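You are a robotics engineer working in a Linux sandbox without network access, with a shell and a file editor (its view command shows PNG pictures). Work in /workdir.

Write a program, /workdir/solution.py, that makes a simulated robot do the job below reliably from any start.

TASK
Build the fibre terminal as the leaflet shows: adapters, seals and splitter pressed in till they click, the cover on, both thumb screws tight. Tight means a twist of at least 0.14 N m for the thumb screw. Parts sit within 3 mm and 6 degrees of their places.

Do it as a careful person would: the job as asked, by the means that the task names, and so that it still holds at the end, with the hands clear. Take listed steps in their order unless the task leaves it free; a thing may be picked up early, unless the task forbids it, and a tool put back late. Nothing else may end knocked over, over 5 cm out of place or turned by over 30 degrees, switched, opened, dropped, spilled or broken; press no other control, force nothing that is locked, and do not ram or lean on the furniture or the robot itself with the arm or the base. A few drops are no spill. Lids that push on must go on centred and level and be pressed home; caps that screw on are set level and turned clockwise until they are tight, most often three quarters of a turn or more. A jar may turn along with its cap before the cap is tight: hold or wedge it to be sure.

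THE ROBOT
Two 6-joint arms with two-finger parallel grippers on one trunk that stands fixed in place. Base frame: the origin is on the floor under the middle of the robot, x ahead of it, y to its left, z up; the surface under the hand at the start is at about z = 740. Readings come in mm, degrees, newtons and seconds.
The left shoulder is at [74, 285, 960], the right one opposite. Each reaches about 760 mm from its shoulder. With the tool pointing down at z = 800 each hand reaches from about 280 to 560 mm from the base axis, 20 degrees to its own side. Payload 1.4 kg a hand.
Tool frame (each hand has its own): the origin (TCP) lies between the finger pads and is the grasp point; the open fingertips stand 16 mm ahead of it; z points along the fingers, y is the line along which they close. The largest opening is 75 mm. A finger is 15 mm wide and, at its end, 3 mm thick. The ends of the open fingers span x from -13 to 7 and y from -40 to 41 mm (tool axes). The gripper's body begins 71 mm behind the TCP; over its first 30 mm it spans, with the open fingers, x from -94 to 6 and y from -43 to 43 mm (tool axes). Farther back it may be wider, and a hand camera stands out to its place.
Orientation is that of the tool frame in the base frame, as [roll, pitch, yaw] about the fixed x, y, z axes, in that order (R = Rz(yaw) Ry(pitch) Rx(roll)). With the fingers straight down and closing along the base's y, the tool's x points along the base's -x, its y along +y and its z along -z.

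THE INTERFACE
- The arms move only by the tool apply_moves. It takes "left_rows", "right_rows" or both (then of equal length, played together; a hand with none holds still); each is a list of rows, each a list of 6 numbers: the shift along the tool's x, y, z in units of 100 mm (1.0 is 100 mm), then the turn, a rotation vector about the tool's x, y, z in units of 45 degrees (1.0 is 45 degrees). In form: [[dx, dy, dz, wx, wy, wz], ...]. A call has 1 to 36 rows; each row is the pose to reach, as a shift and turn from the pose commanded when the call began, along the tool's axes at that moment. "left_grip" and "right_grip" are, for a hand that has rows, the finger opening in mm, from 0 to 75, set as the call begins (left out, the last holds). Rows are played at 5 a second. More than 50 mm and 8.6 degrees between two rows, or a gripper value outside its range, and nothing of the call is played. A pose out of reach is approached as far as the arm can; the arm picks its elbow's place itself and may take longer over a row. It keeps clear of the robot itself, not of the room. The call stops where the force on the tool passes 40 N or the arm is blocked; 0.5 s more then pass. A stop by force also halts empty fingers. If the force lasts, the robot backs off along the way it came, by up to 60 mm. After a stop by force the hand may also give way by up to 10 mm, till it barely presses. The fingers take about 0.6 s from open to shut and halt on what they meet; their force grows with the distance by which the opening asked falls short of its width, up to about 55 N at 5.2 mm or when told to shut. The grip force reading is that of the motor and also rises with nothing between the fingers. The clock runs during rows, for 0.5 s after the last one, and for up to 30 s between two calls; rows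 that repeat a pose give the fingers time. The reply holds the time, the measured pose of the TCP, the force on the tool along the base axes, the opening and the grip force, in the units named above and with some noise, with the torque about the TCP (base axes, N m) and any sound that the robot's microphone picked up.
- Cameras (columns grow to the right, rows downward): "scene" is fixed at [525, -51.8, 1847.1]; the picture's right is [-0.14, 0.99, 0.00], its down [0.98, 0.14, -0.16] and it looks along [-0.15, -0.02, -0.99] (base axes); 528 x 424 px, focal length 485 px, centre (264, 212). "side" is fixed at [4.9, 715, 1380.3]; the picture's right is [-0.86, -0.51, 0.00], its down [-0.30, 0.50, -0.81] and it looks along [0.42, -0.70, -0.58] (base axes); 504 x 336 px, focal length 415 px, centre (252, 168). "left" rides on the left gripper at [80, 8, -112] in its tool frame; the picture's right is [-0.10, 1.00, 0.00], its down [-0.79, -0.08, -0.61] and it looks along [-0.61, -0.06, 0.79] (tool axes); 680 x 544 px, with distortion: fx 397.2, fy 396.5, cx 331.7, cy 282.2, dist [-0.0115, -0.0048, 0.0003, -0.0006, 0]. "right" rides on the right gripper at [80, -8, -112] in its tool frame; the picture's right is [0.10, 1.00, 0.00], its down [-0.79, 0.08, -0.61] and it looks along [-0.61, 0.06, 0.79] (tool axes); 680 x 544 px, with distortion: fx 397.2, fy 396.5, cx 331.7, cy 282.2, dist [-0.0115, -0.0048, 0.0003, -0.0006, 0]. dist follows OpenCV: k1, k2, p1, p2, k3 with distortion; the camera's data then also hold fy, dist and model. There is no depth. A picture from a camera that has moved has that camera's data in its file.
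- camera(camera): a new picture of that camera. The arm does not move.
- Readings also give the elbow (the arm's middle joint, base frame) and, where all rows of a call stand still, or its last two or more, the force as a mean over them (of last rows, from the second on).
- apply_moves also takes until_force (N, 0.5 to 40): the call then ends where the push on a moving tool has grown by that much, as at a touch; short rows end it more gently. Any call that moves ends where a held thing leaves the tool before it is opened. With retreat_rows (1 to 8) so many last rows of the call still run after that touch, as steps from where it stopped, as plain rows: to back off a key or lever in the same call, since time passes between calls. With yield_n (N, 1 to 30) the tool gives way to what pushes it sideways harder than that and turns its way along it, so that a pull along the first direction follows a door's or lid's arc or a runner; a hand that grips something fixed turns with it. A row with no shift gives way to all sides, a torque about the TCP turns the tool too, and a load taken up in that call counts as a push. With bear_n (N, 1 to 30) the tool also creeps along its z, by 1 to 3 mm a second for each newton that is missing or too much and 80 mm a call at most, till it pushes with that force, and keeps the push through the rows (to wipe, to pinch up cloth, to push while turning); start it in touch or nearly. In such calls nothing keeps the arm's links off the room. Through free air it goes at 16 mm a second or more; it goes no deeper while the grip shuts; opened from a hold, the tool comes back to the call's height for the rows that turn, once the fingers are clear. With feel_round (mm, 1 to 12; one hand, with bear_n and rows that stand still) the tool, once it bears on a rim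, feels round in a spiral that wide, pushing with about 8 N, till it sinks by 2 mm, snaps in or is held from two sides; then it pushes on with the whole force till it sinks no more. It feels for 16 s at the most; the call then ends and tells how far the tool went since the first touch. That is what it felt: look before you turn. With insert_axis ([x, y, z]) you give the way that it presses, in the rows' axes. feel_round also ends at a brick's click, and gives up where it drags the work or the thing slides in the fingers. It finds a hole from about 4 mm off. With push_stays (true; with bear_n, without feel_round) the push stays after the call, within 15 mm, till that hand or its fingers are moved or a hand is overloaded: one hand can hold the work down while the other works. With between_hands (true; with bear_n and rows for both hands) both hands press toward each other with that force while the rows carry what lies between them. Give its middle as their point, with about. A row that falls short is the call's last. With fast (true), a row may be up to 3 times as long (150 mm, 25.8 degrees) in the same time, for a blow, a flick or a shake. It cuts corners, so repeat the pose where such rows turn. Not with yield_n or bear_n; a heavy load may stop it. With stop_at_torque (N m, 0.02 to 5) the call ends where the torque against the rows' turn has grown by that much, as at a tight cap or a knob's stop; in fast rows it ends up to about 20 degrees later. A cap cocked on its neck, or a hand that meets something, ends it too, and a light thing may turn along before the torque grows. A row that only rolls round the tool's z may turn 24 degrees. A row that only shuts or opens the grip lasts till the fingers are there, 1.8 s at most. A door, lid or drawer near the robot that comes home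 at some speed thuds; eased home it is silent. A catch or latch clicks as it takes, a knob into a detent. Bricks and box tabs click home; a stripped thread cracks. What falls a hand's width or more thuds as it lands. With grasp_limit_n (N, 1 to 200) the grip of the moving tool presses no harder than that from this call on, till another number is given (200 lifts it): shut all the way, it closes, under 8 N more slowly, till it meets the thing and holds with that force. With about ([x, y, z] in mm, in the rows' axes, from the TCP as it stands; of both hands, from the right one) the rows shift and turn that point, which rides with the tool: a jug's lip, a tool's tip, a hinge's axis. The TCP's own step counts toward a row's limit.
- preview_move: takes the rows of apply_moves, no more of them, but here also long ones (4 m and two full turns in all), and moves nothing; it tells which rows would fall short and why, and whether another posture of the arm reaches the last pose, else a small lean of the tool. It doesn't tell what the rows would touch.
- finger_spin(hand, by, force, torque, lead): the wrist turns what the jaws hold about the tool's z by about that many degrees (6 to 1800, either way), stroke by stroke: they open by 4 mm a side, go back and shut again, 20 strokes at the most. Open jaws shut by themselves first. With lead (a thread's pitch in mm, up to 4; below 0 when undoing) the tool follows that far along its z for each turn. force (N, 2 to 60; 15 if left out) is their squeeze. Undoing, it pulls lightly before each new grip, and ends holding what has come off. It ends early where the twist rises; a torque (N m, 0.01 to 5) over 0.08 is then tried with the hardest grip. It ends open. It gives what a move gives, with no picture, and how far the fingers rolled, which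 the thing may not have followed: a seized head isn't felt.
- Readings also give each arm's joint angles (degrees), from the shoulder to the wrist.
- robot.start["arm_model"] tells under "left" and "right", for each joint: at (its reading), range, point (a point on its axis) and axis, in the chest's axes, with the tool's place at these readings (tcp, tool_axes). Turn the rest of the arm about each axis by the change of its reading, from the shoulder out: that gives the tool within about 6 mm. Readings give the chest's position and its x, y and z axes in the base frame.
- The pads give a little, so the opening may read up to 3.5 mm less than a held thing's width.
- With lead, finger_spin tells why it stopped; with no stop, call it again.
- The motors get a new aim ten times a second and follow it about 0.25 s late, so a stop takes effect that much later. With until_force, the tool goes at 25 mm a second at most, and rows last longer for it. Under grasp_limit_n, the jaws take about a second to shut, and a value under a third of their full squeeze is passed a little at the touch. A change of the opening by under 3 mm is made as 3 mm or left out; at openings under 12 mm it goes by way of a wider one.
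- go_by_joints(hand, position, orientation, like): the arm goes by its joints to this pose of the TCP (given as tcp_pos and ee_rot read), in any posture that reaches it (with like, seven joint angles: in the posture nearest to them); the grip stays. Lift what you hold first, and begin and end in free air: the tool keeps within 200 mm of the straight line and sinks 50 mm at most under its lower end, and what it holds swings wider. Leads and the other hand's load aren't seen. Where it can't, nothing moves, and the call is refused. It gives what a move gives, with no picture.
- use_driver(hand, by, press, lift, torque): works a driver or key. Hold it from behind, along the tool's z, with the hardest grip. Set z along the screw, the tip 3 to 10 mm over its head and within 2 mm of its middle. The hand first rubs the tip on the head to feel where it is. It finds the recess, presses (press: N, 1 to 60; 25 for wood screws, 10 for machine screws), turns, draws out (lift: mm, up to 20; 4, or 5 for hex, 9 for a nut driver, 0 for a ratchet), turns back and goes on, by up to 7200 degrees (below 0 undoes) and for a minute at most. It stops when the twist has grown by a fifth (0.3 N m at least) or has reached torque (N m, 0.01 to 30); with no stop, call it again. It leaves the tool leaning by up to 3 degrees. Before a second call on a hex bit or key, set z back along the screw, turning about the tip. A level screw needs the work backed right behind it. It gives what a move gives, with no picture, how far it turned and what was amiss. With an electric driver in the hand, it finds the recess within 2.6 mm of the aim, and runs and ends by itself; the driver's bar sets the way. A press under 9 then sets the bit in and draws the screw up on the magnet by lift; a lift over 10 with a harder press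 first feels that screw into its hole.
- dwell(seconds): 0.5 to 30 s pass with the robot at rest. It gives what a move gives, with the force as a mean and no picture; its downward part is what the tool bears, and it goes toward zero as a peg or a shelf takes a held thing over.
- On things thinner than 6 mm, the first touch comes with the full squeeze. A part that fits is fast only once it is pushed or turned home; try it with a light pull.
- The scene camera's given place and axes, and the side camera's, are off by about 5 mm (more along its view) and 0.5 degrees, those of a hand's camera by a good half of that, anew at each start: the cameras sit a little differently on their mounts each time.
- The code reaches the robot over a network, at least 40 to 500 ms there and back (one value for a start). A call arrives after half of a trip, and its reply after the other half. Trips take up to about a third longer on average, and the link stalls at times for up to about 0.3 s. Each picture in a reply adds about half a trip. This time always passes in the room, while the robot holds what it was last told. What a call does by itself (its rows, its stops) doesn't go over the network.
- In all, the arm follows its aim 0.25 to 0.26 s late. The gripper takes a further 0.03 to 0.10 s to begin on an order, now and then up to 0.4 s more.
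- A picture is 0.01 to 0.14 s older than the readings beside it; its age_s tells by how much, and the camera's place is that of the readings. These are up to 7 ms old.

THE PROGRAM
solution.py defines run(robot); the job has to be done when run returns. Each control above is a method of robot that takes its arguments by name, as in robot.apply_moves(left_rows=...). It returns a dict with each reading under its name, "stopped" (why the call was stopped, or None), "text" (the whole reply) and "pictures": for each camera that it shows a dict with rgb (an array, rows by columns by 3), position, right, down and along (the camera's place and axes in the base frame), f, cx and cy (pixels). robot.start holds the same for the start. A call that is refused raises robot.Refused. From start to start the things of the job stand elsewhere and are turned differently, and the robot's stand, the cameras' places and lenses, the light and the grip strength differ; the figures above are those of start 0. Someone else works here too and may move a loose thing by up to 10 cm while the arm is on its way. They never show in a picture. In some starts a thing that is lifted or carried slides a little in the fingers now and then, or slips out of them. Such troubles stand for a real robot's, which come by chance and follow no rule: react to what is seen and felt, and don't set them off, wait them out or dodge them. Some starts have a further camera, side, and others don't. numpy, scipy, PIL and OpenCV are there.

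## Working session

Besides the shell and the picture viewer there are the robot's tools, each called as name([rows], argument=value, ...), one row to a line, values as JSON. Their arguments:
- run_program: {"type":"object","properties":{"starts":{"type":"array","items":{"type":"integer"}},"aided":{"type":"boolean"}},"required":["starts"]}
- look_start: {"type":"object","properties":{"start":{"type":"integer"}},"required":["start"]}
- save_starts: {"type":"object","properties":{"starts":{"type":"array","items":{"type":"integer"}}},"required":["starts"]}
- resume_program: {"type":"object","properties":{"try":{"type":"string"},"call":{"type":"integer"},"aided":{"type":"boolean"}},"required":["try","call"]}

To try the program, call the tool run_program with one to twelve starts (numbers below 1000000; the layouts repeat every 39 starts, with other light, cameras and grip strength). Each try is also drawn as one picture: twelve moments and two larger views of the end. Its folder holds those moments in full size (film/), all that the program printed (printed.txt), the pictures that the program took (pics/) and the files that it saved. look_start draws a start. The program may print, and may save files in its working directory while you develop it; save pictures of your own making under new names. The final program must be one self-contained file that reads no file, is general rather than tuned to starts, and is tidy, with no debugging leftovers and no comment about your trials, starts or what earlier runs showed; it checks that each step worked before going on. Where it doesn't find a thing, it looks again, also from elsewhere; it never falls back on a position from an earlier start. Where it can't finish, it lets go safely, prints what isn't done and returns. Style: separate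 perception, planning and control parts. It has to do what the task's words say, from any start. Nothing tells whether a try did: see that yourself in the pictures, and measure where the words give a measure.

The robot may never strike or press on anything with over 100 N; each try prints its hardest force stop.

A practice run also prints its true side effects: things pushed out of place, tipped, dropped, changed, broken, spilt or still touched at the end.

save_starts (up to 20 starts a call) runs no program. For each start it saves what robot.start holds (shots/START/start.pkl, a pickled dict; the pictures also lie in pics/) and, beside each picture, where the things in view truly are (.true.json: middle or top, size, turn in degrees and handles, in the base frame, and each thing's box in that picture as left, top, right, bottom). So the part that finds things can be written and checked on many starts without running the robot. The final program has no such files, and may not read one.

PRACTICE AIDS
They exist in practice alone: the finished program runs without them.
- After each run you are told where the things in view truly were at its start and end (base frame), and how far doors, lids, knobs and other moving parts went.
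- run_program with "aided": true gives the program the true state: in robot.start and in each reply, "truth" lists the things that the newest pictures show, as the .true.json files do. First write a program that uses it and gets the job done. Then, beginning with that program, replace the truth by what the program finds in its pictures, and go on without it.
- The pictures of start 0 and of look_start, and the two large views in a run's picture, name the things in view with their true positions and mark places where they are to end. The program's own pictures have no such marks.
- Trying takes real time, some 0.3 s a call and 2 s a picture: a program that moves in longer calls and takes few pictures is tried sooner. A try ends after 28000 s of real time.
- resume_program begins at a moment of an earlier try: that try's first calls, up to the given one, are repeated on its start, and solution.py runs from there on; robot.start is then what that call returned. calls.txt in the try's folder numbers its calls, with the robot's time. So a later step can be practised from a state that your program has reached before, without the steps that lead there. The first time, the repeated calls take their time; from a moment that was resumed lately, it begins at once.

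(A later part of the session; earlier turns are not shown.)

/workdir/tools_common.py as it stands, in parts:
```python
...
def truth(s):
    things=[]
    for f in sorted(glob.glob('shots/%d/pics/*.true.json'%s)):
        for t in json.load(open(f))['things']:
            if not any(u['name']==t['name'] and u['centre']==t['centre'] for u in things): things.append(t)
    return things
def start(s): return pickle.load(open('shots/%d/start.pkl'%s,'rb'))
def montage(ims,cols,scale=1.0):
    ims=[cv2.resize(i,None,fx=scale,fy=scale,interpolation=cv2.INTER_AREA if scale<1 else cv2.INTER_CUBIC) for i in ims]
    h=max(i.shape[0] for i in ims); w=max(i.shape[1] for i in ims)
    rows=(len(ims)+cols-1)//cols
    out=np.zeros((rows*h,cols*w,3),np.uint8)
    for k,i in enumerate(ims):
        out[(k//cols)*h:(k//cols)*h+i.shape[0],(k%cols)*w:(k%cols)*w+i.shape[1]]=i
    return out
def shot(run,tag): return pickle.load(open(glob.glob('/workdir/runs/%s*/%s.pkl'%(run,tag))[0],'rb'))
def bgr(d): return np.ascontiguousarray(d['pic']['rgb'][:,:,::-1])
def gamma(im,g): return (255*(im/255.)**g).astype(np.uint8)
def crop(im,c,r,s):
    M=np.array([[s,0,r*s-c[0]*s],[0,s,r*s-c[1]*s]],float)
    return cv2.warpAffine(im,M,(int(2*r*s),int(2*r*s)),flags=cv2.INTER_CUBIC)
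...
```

run_program(starts=[0,1,2])

```text
start 0: the program ran to its end; ended at 108 s after 52 calls; force stops 0; side effects: none; picture: runs/008_start0/film.png
truly, at the start (base frame, mm): terminal case middle [476.0, -23.0, 758.0], turned 175.0 degrees; slack spool middle [583.0, -327.0, 749.0], turned 158.0 degrees; desiccant capsule middle [274.0, -118.0, 749.0], turned -65.0 degrees; splice deck middle [279.0, 275.0, 746.0], turned 86.0 degrees; terminal cover middle [506.0, 254.0, 757.0], turned -104.0 degrees; flanged adapter middle [299.0, -274.0, 745.0], turned 168.0 degrees; flanged adapter middle [522.0, -203.0, 745.0], turned -5.0 degrees; flanged adapter middle [566.0, -261.0, 745.0], turned -109.0 degrees; flanged adapter middle [353.0, -139.0, 745.0], turned -11.0 degrees; cable seal middle [381.0, -417.0, 746.0], turned -51.0 degrees; cable seal middle [443.0, -137.0, 746.0], turned 3.0 degrees; splitter cassette middle [445.0, -207.0, 748.0], turned -162.0 degrees; thumb screw middle [342.0, -215.0, 750.0], turned 26.0 degrees; thumb screw middle [314.0, 42.0, 750.0], turned 162.0 degrees; screw holder middle [280.0, -40.0, 749.0], turned -90.0 degrees
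truly, at the end (base frame, mm): terminal case middle [476.0, -23.0, 758.0], turned 175.0 degrees; slack spool middle [583.0, -327.0, 749.0], turned 158.0 degrees; desiccant capsule middle [274.0, -118.0, 749.0], turned -65.0 degrees; splice deck middle [279.0, 275.0, 746.0], turned 86.0 degrees; terminal cover middle [506.0, 254.0, 757.0], turned -104.0 degrees; flanged adapter middle [299.0, -274.0, 745.0], turned 168.0 degrees; flanged adapter middle [522.0, -203.0, 745.0], turned -5.0 degrees; flanged adapter middle [566.0, -261.0, 745.0], turned -109.0 degrees; flanged adapter middle [353.0, -139.0, 745.0], turned -11.0 degrees; cable seal middle [381.0, -417.0, 746.0], turned -51.0 degrees; cable seal middle [443.0, -137.0, 746.0], turned 3.0 degrees; splitter cassette middle [415.0, -257.0, 748.0], turned -162.0 degrees; thumb screw middle [342.0, -215.0, 750.0], turned 26.0 degrees; thumb screw middle [314.0, 42.0, 750.0], turned 162.0 degrees; screw holder middle [280.0, -40.0, 749.0], turned -90.0 degrees; leaflet middle [747.0, -7.0, 873.0], turned -86.0 degrees
.7, -1.1, -2.0]
dwell      51.0 e [-1.9 -1.1 -4.2] dq [-0.07  0.29  0.6  -0.49 -0.02  0.13] [-1.4, 0.4, -1.0]
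slowdn     55.9 e [-0.1  0.1  2.3] dq [-0.   -0.33  0.    0.23  0.    0.2 ] [0.3, 0.3, 1.4]
dwell      57.8 e [-0.2 -0.1  2.2] dq [-0.02 -0.26 -0.08  0.34 -0.    0.18] [-1.6, -0.5, 0.2]
slowup     62.7 e [-0.9 -0.6 -3.6] dq [-0.06  0.47  0.12 -0.19 -0.02  0.14] [0.1, -0.2, -1.8]
dwell      64.7 e [-0.9 -0.6 -3.6] dq [-0.05  0.37  0.28 -0.35 -0.01  0.15] [-0.3, -0.6, -0.6]
slowdn     69.6 e [1.3 0.6 3.4] dq [-0.01 -0.41 -0.18  0.19  0.02  0.19] [0.2, -0.5, 1.0]
dwell      71.5 e [1.2 0.5 3.4] dq [-0.01 -0.44 -0.13  0.17  0.02  0.19] [0.7, 0.4, 1.4]
slowup     76.5 e [-1.3 -1.1 -4.8] dq [-0.1   0.46  0.44 -0.5  -0.02  0.1 ] [-2.5, -0.3, -1.5]
dwell      78.4 e [-1.1 -0.7 -3.9] dq [-0.06  0.55  0.08 -0.13 -0.02  0.14] [-0.8, -0.1, -0.9]
slowdn     83.3 e [1.2 0.8 4.3] dq [ 0.02 -0.5  -0.25  0.35  0.02  0.22] [-0.1, 0.1, 1.1]
dwell      85.2 e [1.1 0.8 4.3] dq [ 0.03 -0.52 -0.21  0.33  0.02  0.23] [1.0, 0.6, -0.2]
midup      87.1 e [-1.  -1.  -4.2] dq [-0.1   0.47  0.27 -0.34 -0.02  0.1 ] [2.4, 0.2, -0.2]
middn      89.0 e [1.1 0.5 4.1] dq [-0.01 -0.53 -0.15  0.28  0.02  0.19] [0.5, 0.2, 1.4]
midup      90.9 e [-1.3 -0.7 -4.3] dq [-0.04  0.45  0.34 -0.39 -0.02  0.06] [-1.2, -0.3, -0.5]
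middn      92.8 e [0.7 0.2 3.5] dq [-0.02 -0.57  0.08  0.09  0.02  0.18] [-0.7, 0.3, 0.1]
midup      94.8 e [-1.8 -1.1 -4.4] dq [-0.07  0.42  0.43 -0.35 -0.02  0.13] [-0.3, 0.0, -2.3]
middn      96.8 e [1.1 0.9 3.9] dq [ 0.05 -0.38 -0.35  0.43  0.01  0.15] [-1.0, 0.5, 0.6]
1mm        98.0 e [1.4 0.5 4.4] dq [-0.02 -0.5  -0.28  0.37  0.02  0.18] [0.1, 0.1, 0.4]
1mm        99.1 e [1.  0.2 3.2] dq [-0.04 -0.49  0.    0.08  0.02  0.16] [0.1, -0.5, 1.3]
1mm       100.2 e [1.1 0.6 3. ] dq [ 0.01 -0.32 -0.23  0.25  0.01  0.11] [-0.3, -0.6, 0.9]
1mm       101.3 e [1.4 0.9 3. ] dq [ 0.04 -0.34 -0.22  0.16  0.02  0.14] [0.7, -1.4, 1.2]
1mm       102.5 e [1.1 1.1 3. ] dq [ 0.07 -0.29 -0.29  0.28  0.01  0.17] [0.1, -0.6, 0.7]
1mm       103.7 e [1.4 1.  2.9] dq [ 0.05 -0.32 -0.22  0.14  0.02  0.15] [0.2, -0.6, 0.0]
1mm       104.8 e [1.4 1.  3.9] dq [ 0.05 -0.33 -0.44  0.47  0.01  0.15] [0.3, 0.2, 1.0]
1mm       105.9 e [0.7 0.5 2.4] dq [ 0.02 -0.35 -0.02  0.07  0.01  0.12] [0.4, 0.6, 0.5]
1mm       107.1 e [1.3 0.5 3. ] dq [-0.01 -0.4  -0.11  0.11  0.02  0.09] [1.4, 0.3, 0.7]
1mm       108.2 e [1.  0.7 4.1] dq [ 0.03 -0.46 -0.26  0.42  0.01  0.13] [1.1, 0.5, 1.1]
t1 1798602175.4675

start 1: the program ran to its end; ended at 109 s after 52 calls; force stops 0; side effects: none; picture: runs/008_start1/film.png
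truly, at the start (base frame, mm): terminal case middle [454.0, -74.0, 758.0], turned -88.0 degrees; slack spool middle [399.0, -366.0, 749.0], turned 135.0 degrees; desiccant capsule middle [323.0, -431.0, 749.0], turned -50.0 degrees; splice deck middle [362.0, 172.0, 746.0], turned 43.0 degrees; terminal cover middle [549.0, 207.0, 757.0], turned -102.0 degrees; flanged adapter middle [440.0, -283.0, 745.0], turned 54.0 degrees; flanged adapter middle [504.0, -331.0, 745.0], turned -126.0 degrees; flanged adapter middle [606.0, -321.0, 745.0], turned -39.0 degrees; flanged adapter middle [522.0, -402.0, 745.0], turned 74.0 degrees; cable seal middle [387.0, -203.0, 746.0], turned -16.0 degrees; cable seal middle [344.0, -156.0, 746.0], turned 16.0 degrees; splitter cassette middle [583.0, -228.0, 748.0], turned 61.0 degrees; thumb screw middle [362.0, -271.0, 750.0], turned -122.0 degrees; thumb screw middle [618.0, -134.0, 750.0], turned 90.0 degrees; screw holder middle [330.0, -40.0, 749.0], turned -90.0 degrees
truly, at the end (base frame, mm): terminal case middle [454.0, -74.0, 758.0], turned -88.0 degrees; slack spool middle [399.0, -366.0, 749.0], turned 135.0 degrees; desiccant capsule middle [323.0, -431.0, 749.0], turned -50.0 degrees; splice deck middle [362.0, 172.0, 746.0], turned 43.0 degrees; terminal cover middle [549.0, 207.0, 757.0], turned -102.0 degrees; flanged adapter middle [440.0, -283.0, 745.0], turned 54.0 degrees; flanged adapter middle [504.0, -331.0, 745.0], turned -126.0 degrees; flanged adapter middle [606.0, -321.0, 745.0], turned -39.0 degrees; flanged adapter middle [522.0, -402.0, 745.0], turned 74.0 degrees; cable seal middle [387.0, -203.0, 746.0], turned -16.0 degrees; cable seal middle [344.0, -156.0, 746.0], turned 16.0 degrees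; splitter cassette middle [583.0, -228.0, 748.0], turned 61.0 degrees; thumb screw middle [362.0, -271.0, 750.0], turned -122.0 degrees; thumb screw middle [618.0, -134.0, 750.0], turned 90.0 degrees; screw holder middle [330.0, -40.0, 749.0], turned -90.0 degrees; leaflet middle [769.0, -37.0, 873.0], turned -86.0 degrees
5]
dwell      51.7 e [-2.  -0.5 -3.7] dq [ 0.    0.37  0.36 -0.23 -0.12 -0.1 ] [0.6, 0.2, -0.5]
slowdn     56.6 e [0.4 1.4 2.6] dq [ 0.09 -0.36 -0.07  0.11 -0.19 -0.01] [-2.3, -0.8, 1.7]
dwell      58.5 e [0.5 1.  2.7] dq [ 0.04 -0.38 -0.05  0.12 -0.19 -0.06] [-0.8, -0.2, 0.9]
slowup     63.5 e [-2.   0.  -2.9] dq [ 0.07  0.24  0.36 -0.21 -0.12 -0.03] [1.6, -0.8, -0.7]
dwell      65.4 e [-1.7 -0.3 -3. ] dq [ 0.01  0.28  0.31 -0.2  -0.12 -0.09] [0.3, 0.1, -2.0]
slowdn     70.3 e [0.5 0.7 2.7] dq [-0.   -0.31 -0.16  0.26 -0.19 -0.1 ] [-0.5, -0.6, 1.7]
dwell      72.2 e [0.5 0.7 2.7] dq [-0.   -0.31 -0.16  0.26 -0.19 -0.1 ] [-0.6, -0.1, 0.2]
slowup     77.1 e [-2.   0.  -3.6] dq [ 0.06  0.4   0.27 -0.18 -0.12 -0.04] [-1.4, -0.6, -0.5]
dwell      79.0 e [-1.8  0.  -3.5] dq [ 0.05  0.43  0.19 -0.13 -0.12 -0.05] [-0.5, 0.0, -0.7]
slowdn     83.9 e [1.7 0.2 3.5] dq [-0.14 -0.38 -0.26  0.23 -0.18 -0.04] [4.8, 1.7, -1.0]
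dwell      85.8 e [1.2 0.8 3. ] dq [-0.02 -0.38 -0.14  0.11 -0.18 -0.12] [0.9, -0.4, 0.9]
midup      87.7 e [-2.1 -0.1 -3.3] dq [ 0.06  0.34  0.3  -0.14 -0.12 -0.04] [-0.4, -0.2, -1.6]
middn      89.7 e [1.9 0.3 3.6] dq [-0.14 -0.34 -0.35  0.29 -0.18 -0.04] [0.9, 1.9, 1.9]
midup      91.6 e [-2.1 -0.3 -3.6] dq [ 0.03  0.35  0.35 -0.21 -0.12 -0.07] [-0.1, -0.2, -0.7]
middn      93.5 e [0.7 1.3 3.7] dq [ 0.06 -0.51 -0.09  0.19 -0.18 -0.04] [-0.4, 0.6, 1.3]
midup      95.4 e [-2.7 -0.4 -4. ] dq [ 0.05  0.17  0.77 -0.53 -0.12 -0.05] [-0.6, -0.3, -1.0]
middn      97.3 e [1.3 0.5 3.5] dq [-0.07 -0.43 -0.16  0.19 -0.18 -0.07] [4.5, 1.6, 0.5]
1mm        98.4 e [1.1 0.8 3.5] dq [-0.02 -0.45 -0.14  0.18 -0.18 -0.12] [0.1, 0.1, 0.7]
1mm        99.5 e [1.  1.  3.5] dq [ 0.01 -0.46 -0.13  0.18 -0.18 -0.09] [0.0, -0.5, 0.9]
1mm       100.6 e [1.1 0.8 3.5] dq [-0.02 -0.46 -0.13  0.18 -0.18 -0.12] [-0.8, -0.3, 0.9]
1mm       101.8 e [1.2 0.9 3.4] dq [-0.01 -0.42 -0.17  0.18 -0.18 -0.11] [-0.2, 0.2, 0.1]
1mm       102.9 e [1.3 1.  3.7] dq [-0.   -0.42 -0.23  0.25 -0.18 -0.1 ] [0.5, 0.9, 0.2]
1mm       104.0 e [1.5 1.3 3.7] dq [ 0.02 -0.36 -0.34  0.3  -0.18 -0.08] [0.1, 0.5, 0.8]
1mm       105.1 e [ 0.9 -0.2  3.1] dq [-0.11 -0.44 -0.03  0.17 -0.09 -0.01] [-5.6, -0.1, 1.8]
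1mm       106.2 e [-0.2  1.5  3.2] dq [ 0.14 -0.53  0.11  0.12 -0.19 -0.06] [-1.9, -1.3, 2.4]
1mm       107.3 e [0.5 0.9 3.3] dq [ 0.02 -0.55  0.1   0.05 -0.18 -0.08] [0.5, 0.4, 0.7]
1mm       108.4 e [ 0.9 -0.3  3.3] dq [-0.12 -0.57  0.13  0.04 -0.08 -0.02] [-5.2, -1.1, 0.4]
t1 1798602173.6278887

start 2: the program ran to its end; ended at 94 s after 52 calls; force stops 0; side effects: none; picture: runs/008_start2/film.png
truly, at the start (base frame, mm): terminal case middle [568.0, 54.0, 758.0], turned -69.0 degrees; slack spool middle [335.0, -401.0, 749.0], turned -74.0 degrees; desiccant capsule middle [308.0, -214.0, 749.0], turned -144.0 degrees; splice deck middle [386.0, 316.0, 746.0], turned 68.0 degrees; terminal cover middle [552.0, 316.0, 757.0], turned -179.0 degrees; flanged adapter middle [399.0, 9.0, 745.0], turned 161.0 degrees; flanged adapter middle [549.0, -294.0, 745.0], turned 148.0 degrees; flanged adapter middle [542.0, -238.0, 745.0], turned 62.0 degrees; flanged adapter middle [311.0, -149.0, 745.0], turned -28.0 degrees; cable seal middle [375.0, 60.0, 746.0], turned -125.0 degrees; cable seal middle [593.0, -140.0, 746.0], turned -123.0 degrees; splitter cassette middle [461.0, -147.0, 748.0], turned -61.0 degrees; thumb screw middle [400.0, -51.0, 750.0], turned -20.0 degrees; thumb screw middle [399.0, -183.0, 750.0], turned 117.0 degrees; screw holder middle [330.0, 10.0, 749.0], turned -90.0 degrees
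truly, at the end (base frame, mm): terminal case middle [568.0, 54.0, 758.0], turned -69.0 degrees; slack spool middle [335.0, -401.0, 749.0], turned -74.0 degrees; desiccant capsule middle [308.0, -214.0, 749.0], turned -144.0 degrees; splice deck middle [386.0, 316.0, 746.0], turned 68.0 degrees; terminal cover middle [552.0, 316.0, 757.0], turned -179.0 degrees; flanged adapter middle [399.0, 9.0, 745.0], turned 161.0 degrees; flanged adapter middle [549.0, -294.0, 745.0], turned 148.0 degrees; flanged adapter middle [542.0, -238.0, 745.0], turned 62.0 degrees; flanged adapter middle [311.0, -149.0, 745.0], turned -28.0 degrees; cable seal middle [375.0, 60.0, 746.0], turned -125.0 degrees; cable seal middle [593.0, -140.0, 746.0], turned -123.0 degrees; splitter cassette middle [461.0, -147.0, 748.0], turned -61.0 degrees; thumb screw middle [400.0, -51.0, 750.0], turned -20.0 degrees; thumb screw middle [399.0, -183.0, 750.0], turned 117.0 degrees; screw holder middle [330.0, 10.0, 749.0], turned -90.0 degrees; leaflet middle [800.0, -21.0, 873.0], turned -85.0 degrees
2.3, -0.3, -1.9]
dwell      43.9 e [-2.3 -0.2 -4.3] dq [ 0.06  0.58  0.16 -0.04 -0.03  0.26] [0.3, 0.4, -1.2]
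slowdn     48.5 e [1.6 0.8 2.2] dq [-0.03 -0.23 -0.22  0.04 -0.08  0.17] [0.2, 0.7, 0.4]
dwell      50.2 e [1.5 0.9 2.1] dq [-0.02 -0.13 -0.34  0.17 -0.09  0.18] [-0.1, 0.2, 0.7]
slowup     54.9 e [-1.6 -0.3 -4.5] dq [ 0.01  0.53  0.25 -0.29 -0.02  0.21] [-0.1, 0.2, -1.4]
dwell      56.5 e [-1.5 -0.3 -4.5] dq [ 0.01  0.55  0.22 -0.27 -0.02  0.21] [0.5, 0.3, -0.5]
slowdn     61.2 e [0.6 0.9 3.7] dq [ 0.04 -0.56  0.    0.15 -0.08  0.14] [0.7, -0.7, 1.2]
dwell      62.9 e [0.5 0.9 3.6] dq [ 0.04 -0.57  0.04  0.12 -0.08  0.14] [0.1, 0.5, 1.2]
slowup     67.5 e [-1.5  0.  -3.6] dq [ 0.02  0.3   0.41 -0.41 -0.11  0.12] [1.2, 0.7, -0.7]
dwell      69.2 e [-1.7 -0.1 -3.4] dq [ 0.06  0.34  0.31 -0.25 -0.02  0.16] [-0.3, -0.2, -1.5]
slowdn     73.9 e [0.5 0.8 2.5] dq [ 0.03 -0.37 -0.01  0.08 -0.09  0.13] [-1.4, -0.9, 1.7]
dwell      75.6 e [0.5 0.8 2.6] dq [ 0.03 -0.38 -0.02  0.1  -0.09  0.13] [-0.3, 0.3, 0.8]
midup      77.2 e [-2.3  0.5 -3.4] dq [ 0.17  0.46  0.13  0.01 -0.03  0.17] [-2.7, -1.3, -1.8]
middn      78.9 e [1.5 0.6 3.6] dq [-0.04 -0.4  -0.26  0.25 -0.08  0.06] [0.2, 0.0, 0.3]
midup      80.6 e [-1.8 -0.3 -4.5] dq [ 0.04  0.5   0.32 -0.32 -0.02  0.14] [0.1, -0.2, -0.9]
middn      82.2 e [1.4 2.4 3.2] dq [ 0.19 -0.33 -0.3   0.13 -0.08  0.19] [5.7, 1.8, 0.0]
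midup      83.9 e [-1.4  0.8 -4.2] dq [ 0.12  0.54  0.15 -0.3  -0.12  0.12] [4.6, 2.2, -2.3]
middn      85.6 e [1.  0.3 2.2] dq [-0.06 -0.29 -0.09  0.07 -0.09  0.04] [-0.4, 0.8, 1.5]
1mm        86.5 e [0.6 0.4 2.2] dq [-0.02 -0.36  0.04  0.02 -0.09  0.08] [-0.6, -0.2, 1.6]
1mm        87.3 e [-0.2  0.3  1.1] dq [-0.   -0.13 -0.04  0.17 -0.1   0.1 ] [-0.9, -0.8, -0.1]
1mm        88.2 e [0.6 0.7 1.9] dq [ 0.01 -0.31  0.02 -0.02 -0.09  0.11] [-0.2, 1.0, 0.5]
1mm        89.0 e [0.6 0.7 2.9] dq [ 0.01 -0.41 -0.05  0.15 -0.09  0.11] [0.5, 0.2, 0.4]
1mm        89.9 e [0.7 0.8 1.9] dq [ 0.02 -0.19 -0.18  0.16 -0.09  0.12] [-1.1, -0.9, 0.5]
1mm        90.8 e [0.9 0.9 2.7] dq [ 0.02 -0.22 -0.32  0.33 -0.09  0.12] [-0.8, -0.1, 0.8]
1mm        91.7 e [1.7 0.8 3.1] dq [-0.03 -0.31 -0.3   0.2  -0.08  0.07] [-0.2, 0.1, 0.5]
1mm        92.5 e [1.8 1.  3.6] dq [-0.01 -0.32 -0.39  0.31 -0.08  0.09] [0.1, 0.3, 0.8]
1mm        93.4 e [1.9 1.1 3.4] dq [-0.   -0.28 -0.43  0.3  -0.08  0.1 ] [1.8, 0.4, 0.2]
1mm        94.3 e [1.2 0.9 3. ] dq [ 0.01 -0.39 -0.12  0.11 -0.08  0.11] [0.6, 0.4, 0.7]
t1 1798602168.6966355
```

```bash
cd /workdir; head -28 runs/008_start0/printed.txt; head -1 runs/008_start1/printed.txt runs/008_start2/printed.txt
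```

```text
t0 1798602117.0468695
go          2.0 e [-0.4 -1.1  0.8] dq [-0.15 -0.34  0.38 -0.14  0.    0.25] [-6.1, -2.8, 0.0]
dwell       3.5 e [-0.6 -0.7  1. ] dq [-0.09 -0.36  0.37 -0.11  0.    0.31] [-2.6, -1.4, 0.0]
dwell       4.9 e [-0.6 -0.6  1. ] dq [-0.08 -0.35  0.36 -0.1   0.    0.32] [-2.5, -1.7, 0.1]
dwell       6.3 e [-0.5 -0.6  1. ] dq [-0.09 -0.33  0.32 -0.09  0.    0.31] [-2.6, -1.4, 0.1]
dwell       7.7 e [-0.5 -0.6  1. ] dq [-0.09 -0.33  0.32 -0.09  0.    0.31] [-2.2, -0.8, 0.3]
dwell       9.1 e [-0.5 -0.6  1. ] dq [-0.09 -0.33  0.32 -0.09  0.    0.31] [-2.2, -0.1, 0.6]
dwell      10.6 e [-0.4 -0.8  0.8] dq [-0.12 -0.31  0.33 -0.12  0.    0.28] [-1.9, -1.6, -0.5]
dwell      12.2 e [-0.4 -0.8  0.8] dq [-0.12 -0.31  0.33 -0.12  0.    0.28] [-1.7, -2.3, -0.5]
dwell      13.6 e [-0.3 -0.8  0.8] dq [-0.11 -0.29  0.3  -0.11  0.    0.19] [-1.7, -0.3, 0.1]
dwell      17.5 e [-0.3 -0.7  0.8] dq [-0.1  -0.28  0.28 -0.1   0.    0.2 ] [-1.5, -1.7, 0.5]
dwell      21.4 e [-0.2 -0.7  0.8] dq [-0.1  -0.26  0.25 -0.08  0.    0.2 ] [-1.8, -1.1, -0.4]
dwell      25.3 e [-0.1 -0.6  0.8] dq [-0.1  -0.33  0.35 -0.22  0.01  0.2 ] [-1.8, -0.5, -0.5]
dwell      29.2 e [ 0.  -0.6  0.8] dq [-0.1  -0.31  0.31 -0.2   0.01  0.2 ] [-1.7, -1.3, 0.7]
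hold       30.4 e [ 0.  -0.6  0.8] dq [-0.1  -0.31  0.31 -0.2   0.01  0.2 ] [-1.6, -0.4, 0.8]
hold       31.5 e [ 0.  -0.6  0.8] dq [-0.1  -0.31  0.31 -0.2   0.01  0.2 ] [-1.8, -0.2, 0.3]
hold       32.6 e [ 0.  -0.6  0.8] dq [-0.1  -0.31  0.31 -0.2   0.01  0.2 ] [-1.0, -1.4, -0.5]
hold       33.8 e [ 0.  -0.6  0.8] dq [-0.1  -0.31  0.31 -0.2   0.01  0.2 ] [-2.0, -0.8, -0.6]
go         34.9 e [1.7 0.4 1.3] dq [-0.06  0.04 -0.44  0.2   0.01  0.24] [0.1, 0.2, 1.4]
hold       36.4 e [ 1.3 -0.1  1.1] dq [-0.1  -0.06 -0.21  0.07  0.01  0.2 ] [1.3, 0.1, 0.2]
hold       37.9 e [ 1.3 -0.1  1. ] dq [-0.1  -0.05 -0.2   0.05  0.01  0.2 ] [0.9, 0.9, 0.7]
hold       39.4 e [ 1.2 -0.1  1. ] dq [-0.1   0.03 -0.32  0.19  0.    0.2 ] [0.3, -0.1, 0.6]
hold       41.0 e [ 1.2 -0.1  1. ] dq [-0.1   0.03 -0.32  0.19  0.    0.2 ] [1.4, 0.5, 0.6]
hold       42.5 e [ 1.2 -0.1  0.9] dq [-0.1   0.04 -0.32  0.18  0.    0.2 ] [0.4, 0.4, 0.7]
hold       44.0 e [ 1.2 -0.1  1. ] dq [-0.1   0.03 -0.32  0.19  0.    0.2 ] [1.2, 0.8, 0.7]
slowup     49.0 e [-1.7 -2.3 -4.2] dq [-0.25  0.32  0.55 -0.38 -0.02  0.15] [-4.7, -1.1, -2.0]
dwell      51.0 e [-1.9 -1.1 -4.2] dq [-0.07  0.29  0.6  -0.49 -0.02  0.13] [-1.4, 0.4, -1.0]
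slowdn     55.9 e [-0.1  0.1  2.3] dq [-0.   -0.33  0.    0.23  0.    0.2 ] [0.3, 0.3, 1.4]
==> runs/008_start1/printed.txt <==
t0 1798602115.0069442

==> runs/008_start2/printed.txt <==
t0 1798602116.8287556
```

```bash
cd /workdir
python3 -c "
from tools_common import *
ims=[]
for t,cs in (('g2r',[(350,300)]),('g6r',[(300,290),(390,290)])):
    im=bgr(shot('007',t))[::-1,::-1]
    for c in cs: ims.append(gamma(crop(np.ascontiguousarray(im),c,45,5),0.55))
im=np.ascontiguousarray(bgr(shot('006','seal3'))[::-1,::-1])
for c in [(235,290),(470,300)]: ims.append(gamma(crop(im,c,45,5),0.55))
im=np.ascontiguousarray(bgr(shot('007','g3'))[::-1,::-1]); ims.append(gamma(crop(im,(320,340),45,5),0.55))
im=np.ascontiguousarray(bgr(shot('007','g5'))[::-1,::-1]); ims.append(gamma(crop(im,(320,335),45,5),0.55))
im=np.ascontiguousarray(bgr(shot('007','g6'))[::-1,::-1]); ims.append(gamma(crop(im,(320,310),75,3),0.55))
cv2.imwrite('tmp/a.png',montage(ims,4))
for s in range(0,40,5):
  S=start(s)
  for h in ('left','right'):
    P=S['pictures'][h];print(s,h,P['rgb'].shape,P['f'],P.get('fy'),P['cx'],P['cy'],P.get('dist'),P.get('model'))
"
```

```text
0 left (544, 680, 3) 397.2 396.5 331.7 282.2 [-0.0115 -0.0048  0.0003 -0.0006  0.    ] radial
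0 right (544, 680, 3) 397.2 396.5 331.7 282.2 [-0.0115 -0.0048  0.0003 -0.0006  0.    ] radial
5 left (544, 680, 3) 397.2 396.5 331.7 282.2 [-0.0115 -0.0048  0.0003 -0.0006  0.    ] radial
5 right (544, 680, 3) 397.2 396.5 331.7 282.2 [-0.0115 -0.0048  0.0003 -0.0006  0.    ] radial
10 left (544, 680, 3) 397.2 396.5 331.7 282.2 [-0.0115 -0.0048  0.0003 -0.0006  0.    ] radial
10 right (544, 680, 3) 397.2 396.5 331.7 282.2 [-0.0115 -0.0048  0.0003 -0.0006  0.    ] radial
15 left (544, 680, 3) 397.2 396.5 331.7 282.2 [-0.0115 -0.0048  0.0003 -0.0006  0.    ] radial
15 right (544, 680, 3) 397.2 396.5 331.7 282.2 [-0.0115 -0.0048  0.0003 -0.0006  0.    ] radial
20 left (544, 680, 3) 397.2 396.5 331.7 282.2 [-0.0115 -0.0048  0.0003 -0.0006  0.    ] radial
20 right (544, 680, 3) 397.2 396.5 331.7 282.2 [-0.0115 -0.0048  0.0003 -0.0006  0.    ] radial
25 left (544, 680, 3) 397.2 396.5 331.7 282.2 [-0.0115 -0.0048  0.0003 -0.0006  0.    ] radial
25 right (544, 680, 3) 397.2 396.5 331.7 282.2 [-0.0115 -0.0048  0.0003 -0.0006  0.    ] radial
30 left (544, 680, 3) 397.2 396.5 331.7 282.2 [-0.0115 -0.0048  0.0003 -0.0006  0.    ] radial
30 right (544, 680, 3) 397.2 396.5 331.7 282.2 [-0.0115 -0.0048  0.0003 -0.0006  0.    ] radial
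35 left (544, 680, 3) 397.2 396.5 331.7 282.2 [-0.0115 -0.0048  0.0003 -0.0006  0.    ] radial
35 right (544, 680, 3) 397.2 396.5 331.7 282.2 [-0.0115 -0.0048  0.0003 -0.0006  0.    ] radial
```

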